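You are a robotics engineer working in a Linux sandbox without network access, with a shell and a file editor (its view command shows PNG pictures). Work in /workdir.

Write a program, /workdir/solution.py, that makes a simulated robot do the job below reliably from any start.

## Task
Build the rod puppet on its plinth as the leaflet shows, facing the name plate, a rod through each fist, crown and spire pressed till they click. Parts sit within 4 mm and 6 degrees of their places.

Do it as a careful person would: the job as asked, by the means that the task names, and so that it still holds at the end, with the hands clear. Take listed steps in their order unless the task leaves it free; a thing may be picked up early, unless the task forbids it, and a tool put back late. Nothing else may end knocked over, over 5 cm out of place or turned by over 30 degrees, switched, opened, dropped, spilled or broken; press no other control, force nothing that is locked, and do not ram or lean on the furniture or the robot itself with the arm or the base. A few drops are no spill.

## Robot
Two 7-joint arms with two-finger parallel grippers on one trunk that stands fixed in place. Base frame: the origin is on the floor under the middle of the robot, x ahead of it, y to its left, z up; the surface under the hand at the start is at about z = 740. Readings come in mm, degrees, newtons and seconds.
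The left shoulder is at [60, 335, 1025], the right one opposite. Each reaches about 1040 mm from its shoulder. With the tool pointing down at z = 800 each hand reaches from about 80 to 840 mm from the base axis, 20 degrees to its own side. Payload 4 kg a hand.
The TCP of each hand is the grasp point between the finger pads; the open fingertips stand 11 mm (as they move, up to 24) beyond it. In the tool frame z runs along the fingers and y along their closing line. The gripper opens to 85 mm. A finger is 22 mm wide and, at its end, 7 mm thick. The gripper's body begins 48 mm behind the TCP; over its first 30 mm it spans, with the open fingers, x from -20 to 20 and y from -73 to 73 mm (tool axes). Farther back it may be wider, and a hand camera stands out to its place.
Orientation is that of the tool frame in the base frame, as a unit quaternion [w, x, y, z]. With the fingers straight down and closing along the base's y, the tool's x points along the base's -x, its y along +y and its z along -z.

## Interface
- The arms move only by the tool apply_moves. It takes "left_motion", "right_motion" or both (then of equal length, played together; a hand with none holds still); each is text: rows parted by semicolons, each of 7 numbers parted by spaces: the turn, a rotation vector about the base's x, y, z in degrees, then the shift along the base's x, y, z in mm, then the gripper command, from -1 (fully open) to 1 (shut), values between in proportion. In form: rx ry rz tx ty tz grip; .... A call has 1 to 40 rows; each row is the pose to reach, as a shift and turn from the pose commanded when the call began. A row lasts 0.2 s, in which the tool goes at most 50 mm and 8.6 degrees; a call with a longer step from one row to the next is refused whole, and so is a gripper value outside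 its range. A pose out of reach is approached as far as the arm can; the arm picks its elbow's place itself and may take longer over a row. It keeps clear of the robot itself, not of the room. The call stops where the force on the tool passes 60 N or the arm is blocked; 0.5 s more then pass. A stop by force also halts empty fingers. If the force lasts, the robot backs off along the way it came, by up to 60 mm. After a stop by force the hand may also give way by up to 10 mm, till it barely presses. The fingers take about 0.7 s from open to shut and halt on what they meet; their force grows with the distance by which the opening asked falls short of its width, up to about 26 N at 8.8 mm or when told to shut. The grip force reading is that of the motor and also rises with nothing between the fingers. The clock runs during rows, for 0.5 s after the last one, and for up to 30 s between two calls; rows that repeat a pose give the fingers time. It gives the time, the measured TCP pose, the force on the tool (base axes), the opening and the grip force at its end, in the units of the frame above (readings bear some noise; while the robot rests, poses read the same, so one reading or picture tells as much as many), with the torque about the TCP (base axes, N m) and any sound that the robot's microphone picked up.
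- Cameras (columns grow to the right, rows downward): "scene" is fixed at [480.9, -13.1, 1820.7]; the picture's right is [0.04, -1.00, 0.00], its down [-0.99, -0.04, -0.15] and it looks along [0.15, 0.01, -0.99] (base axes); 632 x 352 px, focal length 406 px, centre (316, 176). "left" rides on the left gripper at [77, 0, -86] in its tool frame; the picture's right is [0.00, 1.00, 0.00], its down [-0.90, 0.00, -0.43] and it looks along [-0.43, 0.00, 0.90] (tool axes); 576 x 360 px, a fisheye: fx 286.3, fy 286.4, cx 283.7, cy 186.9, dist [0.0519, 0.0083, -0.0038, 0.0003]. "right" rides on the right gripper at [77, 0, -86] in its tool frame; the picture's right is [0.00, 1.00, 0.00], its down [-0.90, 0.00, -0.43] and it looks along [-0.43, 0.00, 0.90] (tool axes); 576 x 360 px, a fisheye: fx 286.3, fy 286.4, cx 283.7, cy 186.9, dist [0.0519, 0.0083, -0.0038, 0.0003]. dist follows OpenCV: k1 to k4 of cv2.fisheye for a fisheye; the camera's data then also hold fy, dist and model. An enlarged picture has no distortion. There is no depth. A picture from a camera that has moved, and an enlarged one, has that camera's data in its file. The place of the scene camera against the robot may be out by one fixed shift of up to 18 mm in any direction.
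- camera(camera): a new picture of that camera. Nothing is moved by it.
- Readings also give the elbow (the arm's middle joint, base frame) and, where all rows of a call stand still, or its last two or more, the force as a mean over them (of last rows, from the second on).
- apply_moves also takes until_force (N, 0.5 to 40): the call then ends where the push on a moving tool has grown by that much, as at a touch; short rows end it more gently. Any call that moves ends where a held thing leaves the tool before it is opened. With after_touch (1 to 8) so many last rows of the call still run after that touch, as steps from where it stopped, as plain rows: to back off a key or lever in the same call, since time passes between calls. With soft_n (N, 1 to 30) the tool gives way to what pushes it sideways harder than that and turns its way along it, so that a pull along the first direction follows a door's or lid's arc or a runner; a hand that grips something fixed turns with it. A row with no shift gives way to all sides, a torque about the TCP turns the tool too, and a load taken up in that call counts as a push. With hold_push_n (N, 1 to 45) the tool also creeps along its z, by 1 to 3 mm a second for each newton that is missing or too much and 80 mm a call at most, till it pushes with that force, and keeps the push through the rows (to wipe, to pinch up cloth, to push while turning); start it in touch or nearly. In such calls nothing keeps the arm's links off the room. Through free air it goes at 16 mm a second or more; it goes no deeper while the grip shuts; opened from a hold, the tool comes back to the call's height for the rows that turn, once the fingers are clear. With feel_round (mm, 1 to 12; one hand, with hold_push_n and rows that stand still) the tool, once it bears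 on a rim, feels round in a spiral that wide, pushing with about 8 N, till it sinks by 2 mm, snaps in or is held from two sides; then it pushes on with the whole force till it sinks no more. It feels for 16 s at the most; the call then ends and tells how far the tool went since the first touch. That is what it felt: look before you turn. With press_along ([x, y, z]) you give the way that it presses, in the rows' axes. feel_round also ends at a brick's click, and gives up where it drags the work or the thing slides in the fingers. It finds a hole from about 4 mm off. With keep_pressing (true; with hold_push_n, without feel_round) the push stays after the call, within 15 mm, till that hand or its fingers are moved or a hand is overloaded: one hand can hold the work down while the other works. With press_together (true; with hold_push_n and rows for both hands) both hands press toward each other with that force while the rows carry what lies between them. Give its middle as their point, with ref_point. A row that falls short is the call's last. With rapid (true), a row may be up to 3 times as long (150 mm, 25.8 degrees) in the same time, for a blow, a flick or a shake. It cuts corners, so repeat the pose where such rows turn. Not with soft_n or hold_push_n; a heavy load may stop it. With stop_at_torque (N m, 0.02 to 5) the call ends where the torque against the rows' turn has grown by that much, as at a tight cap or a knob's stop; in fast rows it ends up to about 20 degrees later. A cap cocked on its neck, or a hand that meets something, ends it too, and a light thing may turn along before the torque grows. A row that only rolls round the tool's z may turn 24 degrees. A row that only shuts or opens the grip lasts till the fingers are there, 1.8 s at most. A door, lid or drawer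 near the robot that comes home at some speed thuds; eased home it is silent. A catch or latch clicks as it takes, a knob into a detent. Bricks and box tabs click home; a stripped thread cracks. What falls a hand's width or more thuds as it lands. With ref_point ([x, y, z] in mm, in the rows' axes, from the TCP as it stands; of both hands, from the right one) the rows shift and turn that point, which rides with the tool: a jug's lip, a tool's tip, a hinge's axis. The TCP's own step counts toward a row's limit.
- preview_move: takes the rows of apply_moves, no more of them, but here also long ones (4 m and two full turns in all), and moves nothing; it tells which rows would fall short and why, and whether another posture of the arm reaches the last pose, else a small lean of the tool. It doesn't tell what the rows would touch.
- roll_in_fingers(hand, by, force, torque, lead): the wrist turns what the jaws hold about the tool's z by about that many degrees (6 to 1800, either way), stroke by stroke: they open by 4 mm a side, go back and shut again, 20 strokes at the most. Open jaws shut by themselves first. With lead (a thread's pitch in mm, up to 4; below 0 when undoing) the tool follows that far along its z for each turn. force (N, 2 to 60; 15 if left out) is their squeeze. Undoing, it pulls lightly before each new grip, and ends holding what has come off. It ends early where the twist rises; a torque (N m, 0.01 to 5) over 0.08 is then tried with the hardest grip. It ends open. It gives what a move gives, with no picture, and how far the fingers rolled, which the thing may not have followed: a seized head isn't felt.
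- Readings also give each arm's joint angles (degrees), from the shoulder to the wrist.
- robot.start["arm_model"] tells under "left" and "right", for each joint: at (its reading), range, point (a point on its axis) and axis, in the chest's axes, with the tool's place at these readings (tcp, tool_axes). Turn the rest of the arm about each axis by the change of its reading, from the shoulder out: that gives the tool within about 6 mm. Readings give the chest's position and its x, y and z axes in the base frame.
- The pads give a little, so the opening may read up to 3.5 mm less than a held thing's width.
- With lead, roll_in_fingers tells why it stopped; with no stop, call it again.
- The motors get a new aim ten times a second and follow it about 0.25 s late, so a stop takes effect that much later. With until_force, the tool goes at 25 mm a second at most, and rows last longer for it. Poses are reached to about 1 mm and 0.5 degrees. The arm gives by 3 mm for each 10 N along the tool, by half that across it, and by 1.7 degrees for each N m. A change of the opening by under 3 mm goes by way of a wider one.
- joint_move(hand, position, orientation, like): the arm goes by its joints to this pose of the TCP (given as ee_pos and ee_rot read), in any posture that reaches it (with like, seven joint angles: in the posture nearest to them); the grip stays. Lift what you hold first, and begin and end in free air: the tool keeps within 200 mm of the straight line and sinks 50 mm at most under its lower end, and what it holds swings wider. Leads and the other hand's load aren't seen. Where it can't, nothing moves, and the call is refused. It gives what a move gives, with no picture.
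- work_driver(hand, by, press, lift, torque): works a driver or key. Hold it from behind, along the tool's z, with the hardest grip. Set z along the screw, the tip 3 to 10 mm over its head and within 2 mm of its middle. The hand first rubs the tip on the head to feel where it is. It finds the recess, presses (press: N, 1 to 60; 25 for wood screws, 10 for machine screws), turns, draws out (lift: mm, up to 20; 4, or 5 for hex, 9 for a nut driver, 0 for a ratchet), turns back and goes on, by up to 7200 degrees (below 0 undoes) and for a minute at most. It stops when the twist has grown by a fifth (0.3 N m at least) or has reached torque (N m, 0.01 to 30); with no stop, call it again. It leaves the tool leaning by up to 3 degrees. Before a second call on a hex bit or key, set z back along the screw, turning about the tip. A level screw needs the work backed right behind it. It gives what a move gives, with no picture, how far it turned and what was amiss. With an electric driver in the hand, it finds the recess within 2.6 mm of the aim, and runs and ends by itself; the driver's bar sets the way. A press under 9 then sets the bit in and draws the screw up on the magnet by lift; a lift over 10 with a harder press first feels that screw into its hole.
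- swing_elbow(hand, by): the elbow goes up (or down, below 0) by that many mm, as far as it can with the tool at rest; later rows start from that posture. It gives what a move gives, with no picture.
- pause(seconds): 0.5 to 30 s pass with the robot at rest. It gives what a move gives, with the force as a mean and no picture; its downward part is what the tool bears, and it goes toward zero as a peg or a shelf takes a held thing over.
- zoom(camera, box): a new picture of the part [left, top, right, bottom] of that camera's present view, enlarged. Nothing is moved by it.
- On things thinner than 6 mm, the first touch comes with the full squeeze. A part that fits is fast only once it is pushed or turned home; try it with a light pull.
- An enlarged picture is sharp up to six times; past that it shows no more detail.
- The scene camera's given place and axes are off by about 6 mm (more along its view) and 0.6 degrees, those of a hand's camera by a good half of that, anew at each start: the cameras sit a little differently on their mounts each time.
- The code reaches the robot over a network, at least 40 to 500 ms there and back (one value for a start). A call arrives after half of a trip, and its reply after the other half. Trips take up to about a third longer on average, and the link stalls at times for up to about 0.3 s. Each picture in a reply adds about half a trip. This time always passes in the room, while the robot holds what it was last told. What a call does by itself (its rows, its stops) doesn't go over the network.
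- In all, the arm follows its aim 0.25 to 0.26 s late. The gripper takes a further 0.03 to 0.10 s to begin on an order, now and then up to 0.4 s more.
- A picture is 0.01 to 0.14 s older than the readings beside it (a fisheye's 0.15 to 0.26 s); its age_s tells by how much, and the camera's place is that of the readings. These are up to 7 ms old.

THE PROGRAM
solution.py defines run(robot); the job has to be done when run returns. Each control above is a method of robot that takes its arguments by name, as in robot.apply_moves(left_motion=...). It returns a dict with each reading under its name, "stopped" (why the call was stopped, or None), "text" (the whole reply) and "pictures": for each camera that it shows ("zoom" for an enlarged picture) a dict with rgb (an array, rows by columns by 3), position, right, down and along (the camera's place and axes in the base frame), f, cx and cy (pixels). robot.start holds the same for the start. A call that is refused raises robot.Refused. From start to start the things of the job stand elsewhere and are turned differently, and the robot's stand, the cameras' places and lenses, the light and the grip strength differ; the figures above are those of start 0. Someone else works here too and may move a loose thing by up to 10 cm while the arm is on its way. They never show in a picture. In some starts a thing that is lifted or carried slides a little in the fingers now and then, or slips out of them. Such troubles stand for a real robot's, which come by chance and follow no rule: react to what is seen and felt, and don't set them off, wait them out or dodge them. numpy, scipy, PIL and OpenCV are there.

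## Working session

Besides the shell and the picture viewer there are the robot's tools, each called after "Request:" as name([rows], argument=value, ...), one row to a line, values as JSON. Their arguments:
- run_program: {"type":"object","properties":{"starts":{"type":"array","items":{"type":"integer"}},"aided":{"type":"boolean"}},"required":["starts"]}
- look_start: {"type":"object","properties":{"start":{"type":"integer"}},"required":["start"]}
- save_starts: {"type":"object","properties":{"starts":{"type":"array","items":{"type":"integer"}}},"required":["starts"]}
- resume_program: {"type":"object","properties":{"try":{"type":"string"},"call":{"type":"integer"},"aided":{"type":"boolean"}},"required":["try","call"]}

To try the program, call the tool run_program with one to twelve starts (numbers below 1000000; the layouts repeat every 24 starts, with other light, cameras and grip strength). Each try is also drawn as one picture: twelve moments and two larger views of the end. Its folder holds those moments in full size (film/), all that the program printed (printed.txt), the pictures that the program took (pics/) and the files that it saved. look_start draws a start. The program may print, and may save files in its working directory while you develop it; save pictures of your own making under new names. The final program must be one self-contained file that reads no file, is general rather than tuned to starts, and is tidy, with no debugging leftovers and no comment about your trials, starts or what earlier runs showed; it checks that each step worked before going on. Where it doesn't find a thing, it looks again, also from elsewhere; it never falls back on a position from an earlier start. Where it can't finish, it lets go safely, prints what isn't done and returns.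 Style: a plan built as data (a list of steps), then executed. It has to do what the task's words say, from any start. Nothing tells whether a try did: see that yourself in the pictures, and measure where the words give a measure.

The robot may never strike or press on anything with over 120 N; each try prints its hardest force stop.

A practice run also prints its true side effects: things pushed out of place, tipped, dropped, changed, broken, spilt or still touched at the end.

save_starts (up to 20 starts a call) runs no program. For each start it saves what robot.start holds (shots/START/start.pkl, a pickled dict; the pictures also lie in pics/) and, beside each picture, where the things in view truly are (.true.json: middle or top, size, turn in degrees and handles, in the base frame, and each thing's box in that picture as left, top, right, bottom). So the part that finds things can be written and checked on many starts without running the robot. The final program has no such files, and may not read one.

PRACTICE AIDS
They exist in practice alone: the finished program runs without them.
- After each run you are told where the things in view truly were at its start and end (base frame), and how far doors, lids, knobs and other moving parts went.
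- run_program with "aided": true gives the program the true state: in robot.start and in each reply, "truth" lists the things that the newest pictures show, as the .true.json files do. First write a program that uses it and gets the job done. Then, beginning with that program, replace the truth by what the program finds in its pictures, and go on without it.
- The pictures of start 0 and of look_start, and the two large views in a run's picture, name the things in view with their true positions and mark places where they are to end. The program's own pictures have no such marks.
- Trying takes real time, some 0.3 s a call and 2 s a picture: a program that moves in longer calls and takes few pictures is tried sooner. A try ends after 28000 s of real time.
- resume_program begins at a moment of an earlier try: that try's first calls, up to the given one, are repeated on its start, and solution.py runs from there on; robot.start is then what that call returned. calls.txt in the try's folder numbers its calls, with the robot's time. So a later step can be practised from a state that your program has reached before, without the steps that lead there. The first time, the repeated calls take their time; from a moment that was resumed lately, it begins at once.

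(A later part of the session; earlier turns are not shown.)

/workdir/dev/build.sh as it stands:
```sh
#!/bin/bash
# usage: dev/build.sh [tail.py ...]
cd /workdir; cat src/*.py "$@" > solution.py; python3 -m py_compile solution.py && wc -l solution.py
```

```bash
cd /workdir; cat src/95_work.py
```

```text
# -------------------------------------------------------------------------------------------- work

HOVER, CLOSE, NEAR, ENTRY = 38.0, 12.0, 5.0, 6.0
HANDOVER_COST, ATTEMPTS = 6.0, 7
TOUCH, CLICK_FORCES = 4.0, (15, 25, 38)
SIGHTLINES = heading(np.arange(-120, 121, 20)[:, None], [-15, -30, -45, -60]).reshape(-1, 3)
MEETING_SPOTS = [(540, 0, 1060), (520, 110, 1000), (520, -110, 1000), (560, 0, 1150)]
TRAY_MOVES = np.array(list(itertools.product((0, -25, -50, -75, -100, -125, 25), (0, -30, 30, -60, 60), (0, -14, 14, -28, 28))))
TAPS = [(0, 0, 0), (0, 0, 0), (1.4, 0, 0), (-1.4, 0, 0), (0, 1.4, 0), (0, -1.4, 0)]


def in_hand(hand, scale=1.0):
    """How far a load may sit otherwise in the fingers than it is thought to."""
    arm = hand.load.centre - hand.tool[:3, 3]
    return scale * spread([2.5, 1.2, 2.5], np.array([4, 5, 4]) * min(1, 60 / (norm(arm) + 1)), hand.tool[:3, :3], arm)


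def offset(shape, T, seat):
    """How far a part at this pose is from a seat, in mm and degrees."""
    turn = angle(T[:3, 2], seat[:3, 2]) if shape.round else gap(T, seat)[1]
    return norm(place(T, shape.centre) - place(seat, shape.centre)), turn


class Builder:
    """Carries out the steps of the plan."""

    def __init__(self, robot):
        self.robot = robot
        self.scene = Scene(robot, [Body(step.name, step.shape) for step in PLAN])
        self.hands, self.plinth = self.scene.hands, self.scene.plinth
        self.bodies = {body.name: body for body in self.scene.things}
        self.rng = np.random.default_rng(0)
        self.doubts, self.tray_homes = 0, {}

    def seat(self, step):
        return self.plinth.pose @ step.seat

    def others(self, *bodies):
        return [b for b in self.scene.known if b not in bodies]

    def varied(self, costs):
        """The costs, shaken the more the oftener the present step has gone wrong."""
        return costs + min(self.doubts, 3) * self.rng.random(np.shape(costs))

    # Choosing hands and grasps

    def placings(self, step, hand, tools, widths):
        return place_ways(hand, step.shape, self.seat(step), step.rise + HOVER, tools, widths,
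                          self.others(self.bodies[step.name]))

    def takings(self, step, hand, most=60):
        """The best grasps with which a hand could fit a part: tool poses, openings and costs."""
        tools, widths, costs = grasps(step.shape)
        costs = costs + self.placings(step, hand, tools, widths)[1].min(1)
        turns = spins(step.shape)[::3]
        best = np.repeat(shortlist(tools, costs, most // min(len(turns), 4)), len(turns))
        return np.tile(turns, (len(best) // len(turns), 1, 1)) @ tools[best], widths[best], costs[best]

    def lift(self, step, part):
        """How far a part has to be raised to come free."""
        return max(LIFT, step.rise + HOVER) if norm((part.pose - self.seat(step))[:2, 3]) < 10 else LIFT

    def pickings(self, step):
        """The hand and the part with which a step goes best; the ways to pick it, their openings and costs."""
        tools, widths, own = grasps(step.shape)
        parts = [p for p in self.scene.loose if p.shape is step.shape]
        if not parts:
            raise Lost(f"the {step.name} wasn't found")
        offers = []
        for part, hand in itertools.product(parts, self.hands):
            ways, costs = pick_ways(hand, part, self.lift(step, part), tools, widths, self.scene.known)
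            rows = np.flatnonzero(np.isfinite(costs.min(1)))
            if len(rows):
                onward = self.placings(step, hand, tools[rows], widths[rows])[1].min(1)
                offers.append((hand, part, rows, ways[rows], costs[rows] + self.varied(own[rows, None]), onward))
        direct = min([np.min(costs.min(1) + onward) for *_, costs, onward in offers], default=0)
        takings = {}
        for hand, _, rows, _, costs, onward in offers:
            if costs.min() + HANDOVER_COST + 3 < direct:
                if hand not in takings:
                    takings[hand] = self.takings(step, hand.other)
                for i in shortlist(tools[rows], costs.min(1), 25):
                    shared = sharing_costs(tools[rows[i]], widths[rows[i]], *takings[hand][:2]) + takings[hand][2]
                    onward[i] = min(onward[i], HANDOVER_COST + shared.min(initial=np.inf), 60)
        offers = [(hand, part, ways.reshape(-1, 3, 4, 4), np.repeat(widths[rows], ways.shape[1]),
                   (costs + onward[:, None]).ravel()) for hand, part, rows, ways, costs, onward in offers]
        if not any(np.isfinite(offer[-1]).any() for offer in offers):
            raise NoWay(f"no hand can pick up the {step.name}")
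        return min(offers, key=lambda offer: offer[-1].min())

    # The second hand as an eye

    @staticmethod
    def best_way(hand, ways, costs):
        """The number of the way that a hand would take, and its spheres along it."""
        for best, _, spheres in hand.choices(ways, costs, 2.0):
            return best, spheres
        raise NoWay(f"the {hand.side} hand finds no clear way")

    def watch(self, hand, sights, spheres, rival, rivalry=3.0):
        """Puts a hand clear of the other's spheres along its way, where its camera has a good view of
        some bodies, each given with a point that matters, across the view of a rival eye."""
        focus = np.mean([point for _, point in sights], 0)
        busy = spheres.reshape(-1, 4) + [0, 0, 0, 45]
        solids = self.others(hand.other.load, *(body for body, _ in sights))
        patches = []
        for body, point in sights:
            points, normals = place(body.pose, body.shape.surface[0][:1500]), body.shape.surface[1][:1500]
            near = np.argsort(norm(points - point, axis=1))[:300:5]
            patches.append((points[near], normals[near] @ body.pose[:3, :3].T))

        def blindness(eye):
            cost = rivalry * abs(unit(focus - rival) @ unit(focus - eye))
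            for points, normals in patches:
                facing = np.sum(normals * unit(eye - points), 1) > 0.2
                cost += 6 * np.mean(np.r_[hidden((points + 3 * normals)[facing], eye, solids, spheres[0]), 1])
            return cost + abs(angle(eye - focus, Z) - 60) / 25 + norm(focus - eye) / 250

        poses = hand.viewpoints(focus, SIGHTLINES, [330, 430])
        costs = np.repeat(self.varied([blindness(eye) for eye in (poses @ hand.camera.mount)[::12, :3, 3]]), 12)
        eye, sight = hand.camera.pose[:3, 3], hand.camera.pose[:3, :3] @ rot(X * 14) @ Z
        if angle(focus - eye, sight) < 17 and apart(hand.spheres(), busy) > 0 and not self.doubts:
            poses, costs = np.concatenate([poses, hand.tool[None]]), np.r_[costs, blindness(eye) - 1.5]
        hand.open()
        try:
            self.scene.go(hand, poses[:, None], costs, 15, busy)
        except NoWay:
            self.scene.park(hand, busy)

    # Taking hold

    def grip(self, hand, part, grasp, width):
        """From a little way back, closes the fingers on a part."""
        way = backed(part.pose @ grasp, [40, 20, 8, 0])
        if finger_room(way[None], width + FINGER_PLAY, self.others(part))[0] < 0:
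            raise Trouble(f"the fingers have no room at the {part.name}")
        hand.slide(way[0], width + FINGER_PLAY, step=12, settle=3)
        hand.slide(way[2], step=4, settle=0, until_force=5)
        hand.slide(shifted(way[3], (hand.aim - hand.tool)[:3, 3]), step=2, until_force=5)
        if gap(hand.tool, way[3])[0] > 3:
            hand.slide(way[0], step=8)
            raise Lost(f"the fingers met something on their way to the {part.name}")
        hand.slide(opening=0)
        if not max(width - 5, EMPTY) < hand.width < width + 3:
            hand.slide(opening=max(width, hand.width) + FINGER_PLAY, settle=3)
            hand.slide(way[0], step=8)
            raise Lost(f"the fingers didn't close on the {part.name}")
        hand.load, hand.hold = part, inv(hand.tool) @ part.pose

    def take(self, hand, thing, ways, widths, costs):
        """Goes the cheapest of the ways to a thing, looks at it from close by and grips it."""
        hand.open()
        best, spheres = self.best_way(hand, ways, costs)
        site = ways[best, 1, :3, 3]
        self.watch(hand.other, [(thing, site)], spheres, (ways[best, 0] @ hand.camera.mount)[:3, 3])
        near = [b for b in self.scene.loose if norm((b.centre - site)[:2]) < 230]
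        if near and not self.doubts:
            for body in self.scene.missed(self.scene.pictures(extent(*near)), near):
                raise Lost(f"the {body.name} isn't where it was")
        best = self.scene.go(hand, ways, costs)
        grasp, views = inv(thing.pose) @ ways[best, 1], self.scene.pictures(extent(thing, margin=12))
        if (self.scene.locate({thing: spread([2.5, 2.5, 1.5], [2, 2, 3])}, views)[thing].match < SEEN_WELL
                or self.scene.missed(views, [thing])):
            thing.pose = None
            raise Lost(f"the {thing.name} isn't where it was")
        self.grip(hand, thing, grasp, widths[best])

    def pick(self, step):
        """Picks up a part for the step, and tells which hand has it."""
        try:
            hand, found, *ways = self.pickings(step)
        except NoWay:
            self.make_room(step)
            hand, found, *ways = self.pickings(step)
        part = self.bodies[step.name]
        part.pose, found.pose = found.pose, part.pose
        lift = self.lift(step, part)
        self.take(hand, part, *ways)
        hand.slide(shifted(hand.aim, lift * Z), step=6)
        return hand

    # Sliding a tray

    def make_room(self, step):
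        """Slides a tray as little as will let a hand get at a part that stands on it or lies by it."""
        tools, widths, own = grasps(step.shape)
        rows = shortlist(tools, own, 90)
        tools, widths = tools[rows], widths[rows]
        onward = {hand: own[rows] + np.minimum(self.placings(step, hand, tools, widths)[1].min(1), 2 * HANDOVER_COST)
                  for hand in self.hands}
        offers = []
        for part, tray in itertools.product(self.scene.loose, self.scene.trays):
            if part.shape is not step.shape or tray.pose is None or tray.distance(part.centre) > 70:
                continue
            cargo = [tray, *self.scene.riders(tray)]
            for x, y, turn in TRAY_MOVES[1:]:
                move, cost = shifted(turned(np.eye(4), Z * turn, tray.centre), [x, y, 0]), math.hypot(x, y) / 25 + abs(turn) / 14
                if cost + 4 < min((offer[0] for offer in offers), default=np.inf) and self.slides_freely(cargo, move):
                    after = {b: Body(b.name, b.shape, move @ b.pose) if b in cargo else b for b in self.scene.known}
                    cost += self.varied(min(np.min(pick_ways(hand, after[part], LIFT, tools, widths, list(after.values()))[1]
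                                                   .min(1) + onward[hand]) for hand in self.hands))
                    offers += [(cost, tray, move @ tray.pose)] * bool(np.isfinite(cost))
        for _, tray, target in sorted(offers, key=lambda offer: offer[0])[:6]:
            with contextlib.suppress(NoWay):
                self.tray_homes.setdefault(tray, tray.pose)
                return self.slide_tray(tray, target)
        raise Lost(f"no hand can get at the {step.name}")

    def slides_freely(self, cargo, move):
        """Whether a tray and what it carries stay on the table and come no nearer than 8 mm to anything."""
        points, tray = np.vstack([place(body.pose, body.shape.cloud[::2]) for body in cargo]), cargo[0].pose
        way = place(between(tray, move @ tray, [0, 0.25, 0.5, 0.75, 1]) @ inv(tray), points)
        free = clearance(way, self.others(*cargo), 8.0, False)
        return free[1:].min() >= free[0] and Evidence([], [], self.scene.table).overhang(way[-1]).max() < 0

    def slide_tray(self, tray, target):
        """Slides a tray by one of its posts to this pose."""
        cargo, (tools, widths, own) = [tray, *self.scene.riders(tray)], grasps(tray.shape)
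        there, back = (np.stack([backed(T, [BACK_OFF])[:, 0], T, U], 1) for T, U in itertools.permutations([tray.pose @ tools, target @ tools]))
        costs = {hand: self.varied(own) + way_costs(hand, there, [0], [0, 8, 20, 40, BACK_OFF], widths, self.others(tray))
                 + way_costs(hand, back, [0], [0, 8, 20, 40, BACK_OFF], widths, self.others(*cargo)) for hand in self.hands}
        hand = min(costs, key=lambda h: costs[h].min())
        seats = {body: inv(tray.pose) @ body.pose for body in cargo[1:]}
        self.take(hand, tray, there, widths, costs[hand])
        hand.carry(shifted(target, Z * (tray.pose[2, 3] - target[2, 3] + 0.5)), step=3, until_force=15)
        hand.let_go()
        for body, seat in seats.items():
            body.pose = tray.pose @ seat
        evidence = Evidence(self.scene.pictures(extent(*cargo, margin=25)), self.others(*cargo), self.scene.table)
        found = evidence.polish(tray, evidence.weigh(tray, [tray.pose], standing(tray.shape), 1.5), standing(tray.shape), 1.5)
        if found.quality < FOUND:
            raise Lost(f"the {tray.name} can't be made out")
        for body, seat in {**seats, tray: np.eye(4)}.items():
            body.pose = found.pose @ seat

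    def put_trays_back(self):
        for tray, home in self.tray_homes.items():
            if tray.pose is not None and np.any(np.greater(gap(tray.pose, home), (28, 16))):
                if self.slides_freely([tray, *self.scene.riders(tray)], home @ inv(tray.pose)):
                    self.slide_tray(tray, home)

    def hand_over(self, step, giver):
        """Passes the part to the other hand in a grasp with which that can fit it."""
        taker, part = giver.other, giver.load
        tools, widths, costs = self.takings(step, taker)
        costs = self.varied(costs + sharing_costs(inv(giver.hold), giver.width, tools, widths))
        rows = np.argsort(costs)[:min(10, np.isfinite(costs).sum())]
        if not len(rows):
            raise Stuck(f"neither hand can fit the {step.name} as it is held")
        tools, widths, costs = tools[rows], widths[rows], costs[rows]
        pointings = heading(-giver.chain.outward * np.array([[20], [45], [70], [95]]), [10, -15, -40, -65]).reshape(-1, 1, 3)
        turns = axes_from(pointings, np.cross(pointings, Z)) @ rot(Z * np.arange(0, 360, 30.0)[:, None])
        gives = backed(pose(np.reshape(MEETING_SPOTS, (-1, 1, 3)), turns.reshape(-1, 3, 3)).reshape(-1, 4, 4), [0, BACK_OFF])
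        effort = giver.efforts(gives)[0].min(1)
        gives = gives[np.argsort(effort)[:300]]
        takes = backed(gives[:, :1] @ giver.hold @ tools, [BACK_OFF, 0])
        totals = np.array([taker.efforts(ways)[0].min(1) for ways in takes]) + costs
        totals[clearance(moved(takes[:, :, 0], gripper(85)), self.others(part)) < 15] = np.inf
        busy = self.best_way(giver, gives, totals.min(1))[1].reshape(-1, 4) + [0, 0, 0, 35]
        taker.open()
        if apart(taker.spheres(), busy) < 0:
            self.scene.park(taker, busy)
        meeting = giver.go(gives, totals.min(1), 25)
        best = taker.go(takes[meeting, :, :1], totals[meeting], 3)
        views = self.scene.pictures(extent(part, margin=22))
        self.scene.seek_load(giver, views)
        if self.scene.locate({part: in_hand(giver)}, views)[part].match < SEEN_WELL:
            raise Trouble(f"the {step.name} can't be made out in the fingers")
        if np.isinf(sharing_costs(inv(giver.hold), giver.width, tools[[best]], widths[[best]], 1)[0]):
            raise Trouble(f"the {step.name} has slid in the fingers")
        self.grip(taker, part, tools[best], widths[best])
        giver.let_go()
        return taker

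    def set_down(self, hand):
        """Lays the load on a free spot of the table."""
        part, shape = hand.load, hand.load.shape
        spots = SPOTS[::5, ::5].reshape(-1, 3) + Z * (TABLE_Z + 10)
        spots = spots[Evidence([], [], self.scene.table).overhang(spots) < -shape.radius - 40]
        spots = spots[clearance(spots[:, None], self.others(part), 200.0, False) > shape.radius + 25]
        if not len(spots):
            raise NoWay(f"there is no room to lay the {part.name} down")
        turns = rot(Z * self.rng.uniform(0, 360, (1500, 1))) @ np.tile(rests(shape), (5, 1, 1))
        places = spots[self.rng.integers(len(spots), size=len(turns))] - turns @ shape.centre
        places[:, 2] = TABLE_Z - (turns[:, 2] @ shape.cloud.T).min(1)
        at = pose(places, turns) @ inv(hand.hold)
        ways = np.stack([shifted(at, 45 * Z), at, backed(at, [BACK_OFF])[:, 0]], 1)
        costs = way_costs(hand, ways, [0, 20], [0, 20, BACK_OFF], np.full(len(ways), hand.width), self.others(part))
        self.scene.park(hand.other, hand.spheres())
        best = hand.go(ways, costs)
        hand.slide(shifted(ways[best, 1], 12 * Z), step=4, until_force=TOUCH)
        hand.slide(shifted(hand.aim, -20 * Z), step=1, until_force=TOUCH)
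        hand.let_go()

    # Fitting a part

    def entry(self, step, mate):
        """The pose at which the part's tip just meets its mate as that stands now."""
        met = mate.pose @ inv(SEATS[mate.name]) @ shifted(step.seat, step.through[mate.name] * Z)
        spun = self.bodies[step.name].pose if step.shape.round else self.seat(step)
        return met if step.tenon else pose(met[:3, 3], rot(swing(spun[:3, 2], Z)) @ spun[:3, :3])

    def goal(self, step, mate):
        """The pose at which the part sits in its mate, with the mate drawn straight as far as it is loose."""
        T, seat = self.entry(step, mate) @ pose(-step.through[mate.name] * Z), self.seat(step)
        if step.tenon:
            return turned(T, Z * rotvec(seat[:3, :3] @ T[:3, :3].T)[2], mate.pose[:3, 3])
        return T if step.clicks else shifted(T, (seat - T)[:3, 3] * [1, 1, 0])

    def sight(self, step, hand, mate, scale, earlier=()):
        """Measures the load against its mate.  Gives the views and the doubt that is left, in mm."""
        part, gate = hand.load, place(self.entry(step, mate), step.tip)
        views = [*earlier, *self.scene.pictures(extent(part, mate, self.plinth),
                                                np.vstack([box_round(p, 32, 70) for p in (gate, place(part.pose, step.tip))]))]
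        if scale >= 1:
            self.scene.seek_load(hand, views)
        spreads = {part: in_hand(hand, scale), mate: scale * spread([2, 2, 1.5], [1.5, 1.5, 3]),
                   self.plinth: spread(1.5 * scale, [0.1, 0.1, 0.5 * scale])}
        fits = self.scene.locate(spreads, views)
        for body in (part, mate):
            if fits[body].match < SEEN_WELL and fits[body].length > 30:
                raise (Trouble if body is part else Lost)(f"the {body.name} can't be made out")
        errors = fits[part].errors_at(place(part.pose, step.tip)) - fits[mate].errors_at(gate)
        return views, norm(errors[:2], 2)

    def line_up(self, step, hand, mate, twice):
        """Brings the load's tip close over the place where it enters the mate."""
        for scale, height in ((1, CLOSE), (0.6, NEAR), (0.4, NEAR), (0.4, NEAR)):
            views, doubt = self.sight(step, hand, mate, scale)
            wanted = self.entry(step, mate) @ pose(height * Z)
            miss, turn = place(wanted, step.tip) - place(hand.load.pose, step.tip), gap(wanted, hand.load.pose)[1]
            if norm(miss[:2]) < 2 and abs(miss[2]) < 15 and turn < 2:
                break
            if turn > 6 and np.isinf(self.placings(step, hand, inv(hand.hold)[None], [hand.width])[1].min()):
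                raise Trouble(f"the {step.name} has turned in the fingers")
            hand.carry(wanted, step=3, until_force=TOUCH)
        if doubt > 0.45 or twice:
            sights = [(body, place(self.entry(step, mate), step.tip)) for body in (hand.load, mate)]
            with contextlib.suppress(NoWay):
                self.watch(hand.other, sights, hand.spheres(loaded=False)[None], hand.other.camera.pose[:3, 3], 9)
                self.sight(step, hand, mate, 0.7, views)
        hand.carry(self.entry(step, mate) @ pose(NEAR * Z), step=2, until_force=TOUCH)

    def lower(self, hand, target, step, idle, slack=1.0):
        """Lowers the load to a pose, giving way to what pushes it aside.  Tells whether it came within
        the slack of it, and by how much it gave way."""
        give = np.zeros(3)
        for _ in range(6):
            stopped = hand.carry(shifted(target, give), step=step, until_force=TOUCH)["stopped"]
            if not stopped or hand.load.pose[2, 3] - target[2, 3] < slack:
                return True, give
            hand.rest()
            side = (hand.force - idle) * [1, 1, 0]
            if norm(side) < 1 or norm(give) > 4:
                break
            give = give + unit(side) * np.clip(0.2 * norm(side), 0.6, 1.5)
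            hand.slide(shifted(hand.aim, 0.5 * Z + unit(side) * 0.6), step=1)
            step = min(step, 2)
        return False, give

    def enter(self, step, hand, mate):
        """Gets the load's tip into the mate; gives the force on the free hand and how far it was led aside."""
        for attempt, tap in enumerate(np.array(TAPS)):
            if attempt < 2:
                self.line_up(step, hand, mate, attempt == 1)
            entry = shifted(self.entry(step, mate), tap)
            hand.carry(entry @ pose(2 * Z), step=1, until_force=TOUCH)
            hand.rest()
            idle, depth = hand.force, 4 if step.clicks else ENTRY
            done, give = self.lower(hand, entry @ pose(-depth * Z), 0.7, idle)
            if done:
                return idle, tap + give
            hand.carry(entry @ pose(NEAR * Z), step=2)
        raise Trouble(f"the {step.name} doesn't go into the {mate.name}")

    def press(self, step, hand, goal):
        """Presses the load home till it clicks."""
        for force in CLICK_FORCES:
            reply = hand.carry(shifted(goal, -(3 + 0.3 * force) * Z), step=0.8, until_force=force)
            hand.slide(pose(hand.tool[:3, 3] + 2 * Z, hand.aim[:3, :3]), step=2)
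            if "click" in reply["text"]:
                return
        raise Trouble(f"the {step.name} didn't click")

    def insert(self, step, hand):
        """Lowers the load from over its seat, through all its mates, until it rests."""
        heights = [rise + CLOSE for rise in step.through.values()][1:] + [0]
        for name, height in zip(step.through, heights):
            mate = self.bodies[name]
            idle, give = self.enter(step, hand, mate)
            goal = shifted(self.goal(step, mate), give * (name == "plinth" or step.tenon or step.clicks))
            if step.clicks:
                return self.press(step, hand, goal)
            if hand.load.pose[2, 3] - goal[2, 3] > height + 12:
                done, give = self.lower(hand, shifted(goal, (height or 7) * Z), 4, idle, 5)
                goal = shifted(goal, give)
        self.lower(hand, shifted(goal, -4 * Z), 0.7, idle, 5)
        if hand.load.pose[2, 3] - goal[2, 3] > 3:
            self.sight(step, hand, mate, 1)
            if hand.load.pose[2, 3] - self.goal(step, mate)[2, 3] > 3:
                raise Trouble(f"the {step.name} sticks above its seat")

    def fit_part(self, step, hand):
        """Carries the load to the puppet, fits it and lets go."""
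        part = hand.load
        ways, costs = (v[0] for v in self.placings(step, hand, inv(hand.hold)[None], [hand.width]))
        best, spheres = self.best_way(hand, ways, costs := self.varied(costs))
        there = Body(part.name, part.shape, ways[best, 0] @ hand.hold)
        sights = [(there, place(there.pose, step.tip))]
        sights += [(self.bodies[name], place(self.seat(step), step.tip + rise * Z)) for name, rise in step.through.items()]
        self.watch(hand.other, sights, spheres[:, :len(hand.spheres(loaded=False))], (ways[best, 0] @ hand.camera.mount)[:3, 3])
        top = ways[self.scene.go(hand, ways, costs), 0, 2, 3]
        try:
            self.insert(step, hand)
        except Trouble:
            if hand.load:
                hand.slide(shifted(hand.aim, Z * max(top - hand.aim[2, 3], 0)), step=5, until_force=10)
            else:
                hand.slide(opening=30, settle=2)
                hand.slide(backed(hand.aim, [BACK_OFF])[0], step=5, until_force=8)
            raise
        hand.let_go()

    def sits(self, step, tolerance=(3.5, 5)):
        """Whether a part stands within tolerance of its seat."""
        part = self.bodies[step.name]
        return part.pose is not None and np.all(np.less(offset(step.shape, part.pose, self.seat(step)), tolerance))

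    def check(self, step):
        """Looks whether the part that was let go sits in its place."""
        part, mate = self.bodies[step.name], self.bodies[next(iter(step.through))]
        views = self.scene.pictures(extent(part, mate, self.plinth), extent(part, margin=20))
        spreads = {part: spread(1.5, [2, 2, 2]), mate: spread(1.5, [1, 1, 2.5]), self.plinth: spread(1.5, [0.1, 0.1, 0.5])}
        if self.scene.locate(spreads, views)[part].match < SEEN_WELL or not self.sits(step, (7, 9)):
            raise Lost(f"the {step.name} doesn't sit in its place")

    def attempt(self, step):
        hand = next((h for h in self.hands if h.load), None) or self.pick(step)
        for _ in range(2):
            if self.placings(step, hand, inv(hand.hold)[None], [hand.width])[1].min() < 14 + 3 * self.doubts:
                break
            hand = self.hand_over(step, hand)
        self.fit_part(step, hand)
        self.check(step)

    def carry_out(self, step):
        """Does one step; after a trouble it looks again and tries another way."""
        lost, stuck = self.plinth.pose is None, False
        for self.doubts in range(ATTEMPTS):
            try:
                for hand in self.hands:
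                    if hand.load and (stuck or self.doubts == 4):
                        self.set_down(hand)
                        lost = True
                    hand.open()
                if lost:
                    self.scene.survey([(step.shape, step.seat)])
                    if self.sits(step, (7, 9)) and not step.clicks and not any(h.load for h in self.hands):
                        break
                lost = stuck = False
                self.attempt(step)
                break
            except (Trouble, self.robot.Refused) as trouble:
                print(f"{step.name}: {trouble}")
                lost, stuck = lost or isinstance(trouble, Lost), isinstance(trouble, Stuck)
        else:
            raise Trouble(f"the {step.name} couldn't be fitted")
        self.scene.built.append(self.bodies[step.name])
        with contextlib.suppress(Trouble, self.robot.Refused):
            self.put_trays_back()

    def stand_clear(self):
        """Lays down what is still held and takes both hands away."""
        for hand in sorted(self.hands, key=lambda h: h.load is None):
            with contextlib.suppress(Trouble, self.robot.Refused):
                if hand.load:
                    self.set_down(hand)
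                self.scene.park(hand)


def run(robot):
    builder = Builder(robot)
    try:
        for step in PLAN:
            builder.carry_out(step)
    except Trouble as trouble:
        print(f"Stopped, as {trouble}.  Not done:", ", ".join(step.name for step in PLAN[len(builder.scene.built):]))
    builder.stand_clear()
```

```bash
cd /workdir; cat dev/tail.py dev/log.sh dev/v.py dev/smoke.py dev/par.sh
```

```text
# ---------------------------------------------------------------- development tail (not in the final program)
import pickle, time, os, json, resource, traceback
np.set_printoptions(suppress=True, linewidth=200, precision=2)
TRUE_NAMES = {'puppet plinth': PLINTH, 'centre rod': CENTRE_ROD, 'carved skirt': SKIRT, 'carved belt': BELT, 'painted torso': TORSO, 'gilt back wing': WING, 'gilt collar': COLLAR, 'white-faced head': HEAD, 'upper arm': UPPER_ARM, 'forearm': FOREARM, 'hand rod': HAND_ROD, 'gilt crown': CROWN, 'crown spire': SPIRE}
class Spy:
    def __init__(s, robot):
        s._r = robot; s.start = robot.start; s.Refused = robot.Refused; s.log = open('log.txt', 'w'); s.n = 0; s.t = 0; s.last_truth = None; s.t0 = time.time()
    def note(s, *a):
        print('   #', *a, file=s.log, flush=True)
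    def __getattr__(s, name):
        f = getattr(s._r, name)
        def g(**k):
            d = {a: (v if not a.endswith('motion') else f"{v.count(';')+1}r " + ' '.join(f'{float(x):.1f}' for x in v.split(';')[-1].split())) if a not in ('position', 'like', 'orientation') else np.round(v, 0 if a != 'orientation' else 2).tolist() for a, v in k.items()}
            try: r = f(**k)
            except s.Refused as e:
                s.n += 1
                print('REFUSED', name, *d.values(), e, file=s.log, flush=True); raise
            s.n += 1; s.t = r.get('time_s', s.t)
            side = k.get('hand') or next((a[:-7] for a in k if a.endswith('motion')), None)
            out = {a[len(side) + 1:]: r[a] for a in r if side and a in (side + '_ee_pos', side + '_force', side + '_width')}
            if name == 'pause': out = {a: r[a] for a in ('left_force', 'right_force')}
            if name == 'joint_move': out['dq'] = round(abs(np.array(r[side + '_joint angles']) - k['like']).max())
            extra = {a: r[a] for a in r if not a.startswith(('left_', 'right_', 'chest')) and 'joints allow' not in a and a not in ('text', 'pictures', 'time_s', 'truth') and r[a]}
            print(s.n, f'{s.t:.0f}s', name, (side or '')[:1].upper() if name == 'apply_moves' else '', *d.values(), '->', *out.values(), extra or '', file=s.log, flush=True)
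            if any(w in r['text'] for w in ('click', 'thud', 'crack')) and not extra: s.note('TEXT', r['text'][-300:])
            if r.get('truth'):
                t = r['truth']; s.last_truth = t['things'] if isinstance(t, dict) else t
            return r
        return g
def pack(v, **extra):
    p = dict(v.lens); p['rgb'] = cv2.imencode('.png', v.rgb)[1]
    return dict(picture=p, camera=v.camera.hand.side, screens=v.screens.astype('f4'), correction=v.camera.correction, **extra)
def against_truth(robot, b):
    near = [x for x in robot.last_truth or [] if TRUE_NAMES.get(x['name']) is b.shape]
    if not near or b.pose is None: return ''
    x = min(near, key=lambda x: norm(b.centre - x['centre']))
    yaw = '' if b.shape.round else f" yaw{wrap(np.degrees(np.arctan2(b.pose[1, 0], b.pose[0, 0])) - x['yaw']):+.0f}"
    return f"E={np.round(b.centre - x['centre'], 1)}{yaw} tilt {angle(b.pose[:3, 2], Z):.0f}/{x['tilt']}"
def instrument(robot):
    os.makedirs('looks', exist_ok=True); count = [0]
    locate = Scene.locate
    def spy_locate(scene, spreads, views):
        before = {b.name: b.pose for b in scene.known}
        out = locate(scene, spreads, views); count[0] += 1
        pickle.dump(dict(views=[pack(v) for v in views], before=before, spreads={b.name: r for b, r in spreads.items()}, tools={h.side: h.tool for h in scene.hands}, loads={h.side: h.load and h.load.name for h in scene.hands}, after={b.name: b.pose for b in spreads}, truth=robot.last_truth), open(f'looks/{count[0]:03}.pkl', 'wb'))
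        for b, f in out.items():
            if b.name != 'plinth' or f.match < .7 or norm(b.centre - place(before[b.name], b.shape.centre)) > 1:
                robot.note(f"look {count[0]}: {b.name} m={f.match:.2f} L={f.length:.0f} d={np.round(b.centre - place(before[b.name], b.shape.centre), 1)} r={np.round(rotvec(b.pose[:3, :3] @ before[b.name][:3, :3].T), 1)}", against_truth(robot, b))
        return out
    Scene.locate = spy_locate
    missed = Scene.missed
    def spy_missed(scene, views, bodies):
        out = missed(scene, views, bodies)
        if out:
            count[0] += 1
            pickle.dump(dict(views=[pack(v) for v in views], before={b.name: b.pose for b in scene.known}, truth=robot.last_truth), open(f'looks/{count[0]:03}.pkl', 'wb'))
            robot.note(f'look {count[0]}: MISSED', [(b.name, against_truth(robot, b)) for b in out])
        return out
    Scene.missed = spy_missed
    pictures = Scene._pictures; visits = []
    def visit(*a):
        V = pictures(*a); visits.append([pack(v) for v in V]); return V
    Scene._pictures = staticmethod(visit)
    survey = Scene.survey
    def spy_survey(scene, *a, **k):
        visits.clear()
        try: return survey(scene, *a, **k)
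        finally:
            pickle.dump(dict(visits=visits, truth=robot.last_truth, after={b.name: b.pose for b in scene.things}), open(f'visits{scene.surveys if scene.surveys > 1 else ""}.pkl', 'wb')); visits.clear()
            robot.note('surveyed; missing:', [b.name for b in scene.things if b.pose is None])
    Scene.survey = spy_survey
    seek = Scene.seek_load
    def spy_seek(scene, hand, views):
        T = hand.load.pose; seek(scene, hand, views)
        if hand.load.pose is not T: robot.note('SLID', np.round(hand.load.centre - place(T, hand.load.shape.centre), 1), round(gap(T, hand.load.pose)[1]), 'deg')
    Scene.seek_load = spy_seek
    def traced(cls, name):
        plain = getattr(cls, name)
        def g(self, *a, **k):
            c = time.process_time(); robot.note('>', name, *[getattr(x, 'side', None) or x.name for x in a if hasattr(x, 'side') or hasattr(x, 'name')])
            try: out = plain(self, *a, **k)
            except Exception as e:
                if not getattr(e, 'noted', 0): robot.note('!!', name, type(e).__name__, e); e.noted = 1
                raise
            finally:
                if time.process_time() - c > 4: robot.note('<', name, f'cpu {time.process_time() - c:.0f}')
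            if name == 'sight': robot.note(f'doubt {out[1]:.2f}')
            return out
        setattr(cls, name, g)
    for name in ('pickings', 'watch', 'grip', 'hand_over', 'set_down', 'sight', 'enter', 'press', 'fit_part', 'check', 'inspect', 'make_room', 'slide_tray'):
        if hasattr(Builder, name): traced(Builder, name)
    grip = Builder.grip
    def spy_grip(self, hand, part, grasp, width, *a, **k):
        robot.note(f'grasp at {grasp[:3, 3].round(0)} z={grasp[:3, 2]} y={grasp[:3, 1]} w={width:.1f}; world z={(part.pose @ grasp)[:3, 2]}')
        return grip(self, hand, part, grasp, width, *a, **k)
    Builder.grip = spy_grip
    carry_out = Builder.carry_out
    def spy_carry_out(self, step):
        sc = self.scene
        state = dict(n=robot.n, start={k: robot.start[k] for k in robot.start if k != 'truth'}, poses={b.name: b.pose for b in sc.things + [sc.unseen]}, built=[b.name for b in sc.built], table=sc.table, surveys=sc.surveys, tray_homes={t.name: T for t, T in self.tray_homes.items()},
                     hands=[dict(aim=h.aim, opening=h.opening, correction=h.camera.correction, colour_table=h.camera.colour_table, extra=getattr(h, 'dev_state', None)) for h in sc.hands])
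        pickle.dump(state, open(f'state_{PLAN.index(step):02}.pkl', 'wb'))
        robot.note(f'===== {PLAN.index(step)} {step.name}  call {robot.n} sim {robot.t:.0f} real {time.time() - robot.t0:.0f} cpu {time.process_time():.0f} mem {resource.getrusage(0).ru_maxrss // 1024}')
        if PLAN.index(step) >= DEV.get('stop', 99): raise Trouble('dev stop')
        return carry_out(self, step)
    Builder.carry_out = spy_carry_out
DEV = json.load(open('/workdir/dev/dev.json')) if os.path.exists('/workdir/dev/dev.json') else {}
ATTEMPTS = DEV.get('attempts', ATTEMPTS)
_plain_run = run
def run(robot):
    resumed = robot.start.get('time_s', 0) > 0
    robot = Spy(robot); instrument(robot)
    try:
        if resumed:
            state = pickle.load(open(DEV['state'], 'rb')); now = robot.start; robot.start = state['start']; robot.n = state['n']
            init = Builder.__init__
            def restored(self, r):
                init(self, r); sc = self.scene
                for b in sc.things + [sc.unseen]: b.pose = state['poses'][b.name]
                sc.built = [self.bodies[n] for n in state['built']]; sc.table = state['table']; sc.surveys = state['surveys']; self.tray_homes = {self.bodies[n]: T for n, T in state.get('tray_homes', {}).items()}
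                for h, d in zip(sc.hands, state['hands']):
                    h.aim, h.opening, h.camera.correction, h.camera.colour_table = d['aim'], d['opening'], d['correction'], d['colour_table']
                sc.hands[0].rest()
            Builder.__init__ = restored
            inner = Builder.carry_out
            Builder.carry_out = lambda self, step: None if step.name in state['built'] and self.bodies[step.name] in self.scene.built else inner(self, step)
        _plain_run(robot)
    except Exception:
        robot.note(traceback.format_exc()); print(traceback.format_exc()[-600:])
    robot.note(f'===== end call {robot.n} sim {robot.t:.0f} real {time.time() - robot.t0:.0f} cpu {time.process_time():.0f} mem {resource.getrusage(0).ru_maxrss // 1024}')
#!/bin/bash
# usage: dev/log.sh START|RUNDIR [tail lines] [width]
if [ -d "/workdir/runs/$1" ]; then d=/workdir/runs/$1; else d=$(ls -d /workdir/runs/*_start$1 | tail -1); fi
grep -v -e ' zoom' -e ' camera' $d/log.txt | sed -E 's/(joint_move +[a-z]+) \[[^]]*\] \[[^]]*\] \[[^]]*\]/\1/; s/\.0([], ])/\1/g; s/([0-9]\.[0-9][0-9])[0-9]+/\1/g; s/\{.stopped.: .the force on the tool changed by as much as was asked[^}]*\}/TOUCH/; s/apply_moves/mv/; s/joint_move/jm/; s/, /,/g; s/ +/ /g; s/\[ /[/g; s/-0 /0 /g' | tail -${2:-20} | cut -c1-${3:-200}
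# usage: v.py RUN LOOK [before|after] [views]   draws a recorded look
from lib import *
def cams_of(run):
    return scene_cams(run)[0]
def draw(run,n,which='after',pick=None,size=400,out='dev/t.png',cols=4,names=None):
    run=run if '/' in run else (f'runs/{run}' if '_' in run else rundir(run))
    cams={k:Cam0(k) for k in('left','right')}
    for c in cams.values(): c.colour_table=np.full((64,64,64),1023,np.uint16)
    V,B,d=get_look(run,n,cams)
    if which=='after':
        for k,T in d.get('after',{}).items(): B[k].pose=T
    bodies=[B[k] for k in names or d.get('after',{})] if which!='none' else []
    ims=[]
    for v in (V if pick is None else [V[i] for i in pick]):
        v.rgb=(255*(v.rgb/255.)**.7).astype('u1')
        im=overlay(v,bodies,[b for b in B.values() if b not in bodies]);k=size/max(im.shape[:2]);im=cv2.resize(im,None,fx=k,fy=k,interpolation=cv2.INTER_AREA)
        if v.pose[2,1]>0: im=im[::-1,::-1]
        c=np.zeros((size,size,3),'u1');c[:im.shape[0],:im.shape[1]]=im;cv2.putText(c,v.camera.name,(4,14),0,.5,(255,0,255));ims.append(c)
    cols=min(cols,len(ims));ims+=[ims[0]*0]*(-len(ims)%cols)
    cv2.imwrite(out,np.vstack([np.hstack(ims[i:i+cols]) for i in range(0,len(ims),cols)])[...,::-1])
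if __name__=='__main__':
    a=sys.argv;draw(a[1],int(a[2]),a[3] if len(a)>3 else 'after',[int(i) for i in a[4].split(',')] if len(a)>4 else None,size=int(a[5]) if len(a)>5 else 340)
# plans the whole job on a kinematic robot with perfect vision
from fake import *
import lib,traceback
n=int(sys.argv[1]);robot=Fake(n);b=Builder(robot);sc=b.scene;set_truth(sc,n)
def locate(spreads,views): return {x:Fit(1,100,np.eye(6),np.eye(6)*.1,x.centre) for x in spreads}
sc.locate=locate;sc.missed=lambda *a:[];sc.pictures=lambda *a:[]
sc.survey=lambda *a:None;sc.seek_load=lambda *a:None
Evidence.weigh=lambda s,b,P,*a:Find(1,1,1,P[0])
st=b.slide_tray
def slide(tray,T):log.append(f'TRAY {(T-tray.pose)[:2,3].round()} {rotvec(T[:3,:3]@tray.pose[:3,:3].T)[2]:.0f}');st(tray,T)
b.slide_tray=slide
for h in sc.hands: sc.park(h)
log=[]
grip=b.grip
def g(hand,part,grasp,width,*a,**k):
    robot.grip=width;log.append(f"{hand.side[0]} at{grasp[:3,3].round(0)} z{grasp[:3,2].round(1)} y{grasp[:3,1].round(1)} w{width:.0f}".replace('. ',' ').replace('  ',' '));return grip(hand,part,grasp,width,*a,**k)
b.grip=g
lib.ATTEMPTS=3;b.check=lambda s:setattr(b.bodies[s.name],"pose",b.seat(s))
att=b.attempt
def attempt(step):
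    try: att(step)
    except Trouble as e: print('   ',type(e).__name__,'>'.join(f'{f.name}:{f.lineno}' for f in traceback.extract_tb(e.__traceback__)[2:]));raise
b.attempt=attempt
only=[int(a) for a in sys.argv[2].split(',')] if len(sys.argv)>2 else range(15)
for k,step in enumerate(PLAN):
    if k>max(only): break
    if k not in only:
        [sc.park(h) for h in sc.hands if norm(h.tool[:2,3]-sc.plinth.pose[:2,3])<250];p=b.bodies[step.name];p.pose=b.seat(step);sc.built.append(p);continue
    t=time.time();t0=robot.r['time_s'];log.clear()
    try: b.carry_out(step)
    except Trouble as e:
        print('FAILED',e);p=b.bodies[step.name];p.pose=b.seat(step);sc.built.append(p)
        for h in sc.hands:h.load=None
    print(f"{n} {step.name:16} cpu {time.time()-t:3.0f} sim {robot.r['time_s']-t0:4.0f}",' | '.join(log),flush=True)
import resource;print('total',robot.r['time_s'],'cpu',time.process_time(),'mem',resource.getrusage(0).ru_maxrss//1024)
#!/bin/bash
# usage: par.sh STEPS starts...
steps=$1; shift; cd /workdir; printf '%s\n' "$@" | xargs -P2 -I{} sh -c "timeout 500 python3 dev/smoke.py {} $steps > /tmp/sm{}.txt 2>&1"; for s in "$@"; do grep -v ^total /tmp/sm$s.txt | sed 's/-0 /0 /g; s/\[ /[/g; s/  */ /g; s/\.\]/]/g'; done
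```

```bash
cd /workdir; cat dev/fake.py; sed -n 1,60p dev/lib.py; dev/build.sh dev/tail.py; time dev/par.sh 4,5,6,7,8,9,10,11,12,13,14 9 2
```

```text
# kinematic stand-in for the robot, to try planning offline
from lib import *
class Fake:
    class Refused(Exception): pass
    def __init__(s,n):
        s.start=load(f'shots/{n}/start.pkl');s.r=dict(s.start);s.ch={k:Chain(s.start['arm_model'][k],np.array(s.start['chest position'])) for k in('left','right')};s.r.update(time_s=0,stopped=None,text='click');s.moves=0;s.grip=None
    def set(s,side,T,q):
        x,y,z,w=Rotation.from_matrix(T[:3,:3]).as_quat();s.r={**s.r,side+'_ee_pos':T[:3,3].round(1).tolist(),side+'_ee_rot':[w,x,y,z],side+'_joint angles':list(q)}
    def joint_move(s,hand,position,orientation,like):
        w,x,y,z=orientation;s.r['time_s']+=1+abs(np.array(like)-s.r[hand+'_joint angles']).max()/18;s.moves+=1
        s.set(hand,pose(position,Rotation.from_quat([x,y,z,w]).as_matrix()),like);return s.r
    def pause(s,seconds):s.r['time_s']+=seconds;return s.r
    def camera(s,camera):return s.r
    def zoom(s,camera,box):return {**s.r,'pictures':{'zoom':s.start['pictures'][camera]}}
    def apply_moves(s,**k):
        side=next(a[:-7] for a in k if a.endswith('motion'));rows=k[side+'_motion'].split(';');r=np.array(rows[-1].split(),float)
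        w,x,y,z=s.r[side+'_ee_rot'];T=pose(np.array(s.r[side+'_ee_pos'])+r[3:6],rot(r[:3])@Rotation.from_quat([x,y,z,w]).as_matrix())
        Q=s.ch[side].postures(T);q=Q[norm(Q-s.r[side+'_joint angles'],axis=1).argmin()];s.set(side,T,q);s.r['time_s']+=.2*len(rows)+.5
        o=42.5*(1-r[6]);s.r[side+'_width']=o if o>0 else (s.r[side+'_width'] if s.shut(side) else s.grip);s.r[side+'_shut']=o==0
        return s.r
    def shut(s,side): return s.r.get(side+'_shut')
def truth_of(n):
    seen={}
    for f in glob.glob(f'shots/{n}/pics/*.true.json'):
        for x in json.load(open(f))['things']: seen[x['name']+str(x['centre'])]=x
    return list(seen.values())
def set_truth(scene,n):
    T=truth_of(n);rng=np.random.default_rng(n)
    for x in T:
        if x['name'] not in NAMES: continue
        t=true_body(x);b=next(b for b in scene.things if b.shape is t.shape and b.pose is None)
        if x['tilt']>10:
            R=rot(Z*x['yaw'])@rests(t.shape)[rng.integers(300)];p=np.array(x['centre'])-R@t.shape.centre
            p[2]=(740 if x['foot_top_z'][0]<752 else 760)-(t.shape.cloud@R[2]).min();t.pose=pose(p,R)
        b.pose=t.pose
    a,b=true_trays(T);scene.trays[1].pose,scene.trays[0].pose=a.pose,b.pose
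    scene.leaflet.pose=load('runs/015_start9/scene.pkl')['leaflet'] if 0 else LEAF
    scene.unseen.pose=None
    scene.table=ConvexHull(np.array([[420,-560],[1100,-660],[1200,480],[520,600.]])).equations
LEAF=pose([909,-59,740],rot(Z*-99))
import os;os.environ["OMP_NUM_THREADS"]=os.environ["OPENBLAS_NUM_THREADS"]="1"
import glob,pickle,time,sys,json
sys.path.insert(0,'/workdir/dev')
from tile import tile
exec(compile(''.join(open(f).read() for f in sorted(glob.glob('/workdir/src/*.py'))),'/workdir/dev/all.py','exec'))
open('/workdir/dev/all.py','w').write(''.join(open(f).read() for f in sorted(glob.glob('/workdir/src/*.py'))))
def load(f): return pickle.load(open(sorted(glob.glob(f))[-1],'rb'))
def overlay(view,bodies,others=(),s=1,rot180=False,crop=None):
    im=cv2.resize(view.rgb,None,fx=s,fy=s,interpolation=cv2.INTER_CUBIC)
    for b in bodies:
        P=outline(b,view,[*bodies,*others],count=300)[0]
        if not len(P): continue
        for u,v in (view.project(P)+.5)*s-.5:
            if 0<=u<im.shape[1] and 0<=v<im.shape[0]: cv2.circle(im,(int(u*16),int(v*16)),14,(0,255,255),-1,cv2.LINE_AA,4)
    return np.ascontiguousarray(im[::-1,::-1]) if rot180 else im
class Cam0:
    def __init__(s,name,c=np.eye(4)): s.name=name;s.correction=c;s.hand=name!='scene'
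def unpack(d,cams=None):
    p=dict(d['picture']);p['rgb']=cv2.imdecode(p['rgb'],1)
    c=cams[d['camera']] if cams else Cam0(d['camera'],d['correction'])
    v=View(p,c,d['screens'].astype(float));v.tag=d.get('tag');v.truth=d.get('truth');v.d=d;return v
def survey(s):
    cams={n:Cam0(n) for n in('left','right','scene')}
    V=[unpack(d,cams) for d in load(f'runs/*_start{s}/survey.pkl')['views']]
    for c in cams.values(): Camera.balance(c,V)
    return V,cams

NAMES={'puppet plinth':'PLINTH','centre rod':'CENTRE_ROD','carved skirt':'SKIRT','carved belt':'BELT','painted torso':'TORSO','gilt back wing':'WING','gilt collar':'COLLAR','white-faced head':'HEAD','upper arm':'UPPER_ARM','forearm':'FOREARM','hand rod':'HAND_ROD','gilt crown':'CROWN','crown spire':'SPIRE'}
def true_list(V):
    seen={}
    for v in V:
        for x in v.truth or []:
            if x['name'] in NAMES: seen[x['name']+str(x['centre'])]=x
    return list(seen.values())
def true_body(x):
    S=globals()[NAMES[x['name']]];R=rot(Z*(x['yaw']+(0 if x['name']=='upper armX' else 0)))
    return Body(x['name'],S,pose(np.array(x['centre'])-R@S.centre,R))
SURV=[0,3,9,10,12,14,15,17,19]
np.set_printoptions(suppress=True,linewidth=200,precision=2)
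def whiskers(view,bodies,others=(),s=2,gain=10,size=None,rot180=False,gam=.75):
    """residuals drawn gain times too long"""
    im=cv2.resize((255*(view.rgb/255.)**gam).astype('u1'),None,fx=s,fy=s,interpolation=cv2.INTER_CUBIC);allp=[]
    for b in bodies:
        p=Probe(b,view,[*bodies,*others],1.5)
        if not len(p.points): continue
        o,t=p.peaks(.6);allp.append(p.pixels)
        for a,c,w in list(zip((p.pixels+.5)*s-.5,p.across*o[:,None]*s*gain,t))[::2]:
            A=tuple((a*16).astype(int).tolist())
            if w>.3 and gain: cv2.line(im,A,tuple(((a+c)*16).astype(int).tolist()),(255,0,255),1,cv2.LINE_AA,4)
            cv2.circle(im,A,16,(0,255,255) if w>.3 else (255,0,0),-1,cv2.LINE_AA,4)
    if allp:
        q=np.vstack(allp)*s;m=(q.min(0)+q.max(0))/2;h=max(q.max(0)-q.min(0))/2*1.15+6
        im=cv2.getRectSubPix(im,(int(2*h),int(2*h)),tuple(m.tolist()))
    if size: im=cv2.resize(im,(size,size),interpolation=cv2.INTER_AREA)
    return np.ascontiguousarray(im[::-1,::-1]) if rot180 else im
def survey2(s):
    V,cams=survey(s);d=pickle.load(open('/workdir/dev/survey_poses.pkl','rb'))[s]
    for n,c in cams.items(): c.correction=d['cams'][n]
    for v in V: v.pose=v.given@v.camera.correction
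    return V,cams,[Body(n,globals()[NAMES[n]],T) for n,T in d['bodies']]
2384 solution.py
9 wing cpu 10 sim 105 TRAY [0. 0] -28 | l at[88 36 59] z[-0.3 0.4 -0.9] y[-0.9 -0.5 0 ] w26 | r at[19 0 76] z[-0.9 0 -0.5] y[0 1 0] w8 | TRAY [-0. -0] 28 | l at[84 40 52] z[0.3 0.4 -0.9] y[0.9 -0.5 0 ] w26
9 collar cpu 3 sim 45 r at[-13 0 23] z[0.9 0 -0.5] y[0 -1 0] w34
9 left upper arm cpu 19 sim 59 r at[49 0 -20] z[-0.3 0 -1 ] y[0 1 0] w17
9 right upper arm cpu 5 sim 85 r at[29 0 -15] z[-0.3 0 -1 ] y[0 1 0] w15 | l at[58 13 -38] z[-0.5 -0.9 0 ] y[0 0 -1] w15
9 left forearm cpu 4 sim 43 r at[0 -53 19] z[0 0.3 -1 ] y[-1 0 0] w18
9 right forearm cpu 2 sim 46 r at[0 -53 19] z[0 0.3 -1 ] y[-1 0 0] w18
9 left hand rod cpu 13 sim 65 r at[0 -6 200] z[0 0.5 -0.9] y[-1 0 0] w13
9 right hand rod cpu 6 sim 57 r at[-2 -9 198] z[0.2 0.7 -0.7] y[-1 0.3 0 ] w13
9 head cpu 4 sim 59 l at[0 -4 46] z[0 0.9 -0.5] y[1 0 0] w39
9 crown cpu 3 sim 49 r at[-10 -10 29] z[0.5 0.5 -0.7] y[0.7 -0.7 0 ] w41
9 spire cpu 4 sim 48 r at[-10 -3 27] z[0.5 0.1 -0.9] y[-0.3 1 0 ] w18
2 wing cpu 7 sim 110 TRAY [-75. -0] -28 | l at[88 36 59] z[-0.3 0.4 -0.9] y[-0.9 -0.5 0 ] w26 | r at[16 0 82] z[-1 0 -0.3] y[0 1 -0] w8 | TRAY [75. -0] 28 | l at[82 36 59] z[0.3 0.4 -0.9] y[0.9 -0.5 0 ] w26
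2 collar cpu 3 sim 54 l at[0 4 28] z[0 -0.5 -0.9] y[-1 0 0] w34
2 left upper arm cpu 18 sim 61 r at[49 0 -20] z[-0.3 0 -1 ] y[0 -1 0] w17
2 right upper arm cpu 5 sim 84 r at[26 0 -7] z[0 0 -1] y[0 -1 0] w15 | l at[58 13 -38] z[-0.5 -0.9 0 ] y[0 0 1] w15
2 left forearm cpu 4 sim 41 r at[0 -53 19] z[0 0.3 -1 ] y[1 0 0] w18
2 right forearm cpu 7 sim 53 l at[-7 -33 19] z[0.2 0.9 -0.4] y[0.9 0 0.5] w12
2 left hand rod cpu 17 sim 56 l at[-6 -11 189] z[0.5 0.9 0 ] y[0.9 -0.5 0 ] w13
2 right hand rod cpu 17 sim 61 l at[-2 -4 189] z[0.5 0.9 0 ] y[0.9 -0.5 0 ] w13
2 head cpu 4 sim 51 l at[0 -4 46] z[0 0.9 -0.5] y[1 0 0] w39
2 crown cpu 4 sim 45 r at[-8 4 31] z[0.4 -0.3 -0.9] y[0.5 0.9 0 ] w41
2 spire cpu 6 sim 45 r at[-5 9 27] z[0.3 -0.4 -0.9] y[-0.9 -0.5 0 ] w18
real	1m35.603s
user	2m42.024s
sys	0m7.680s
```

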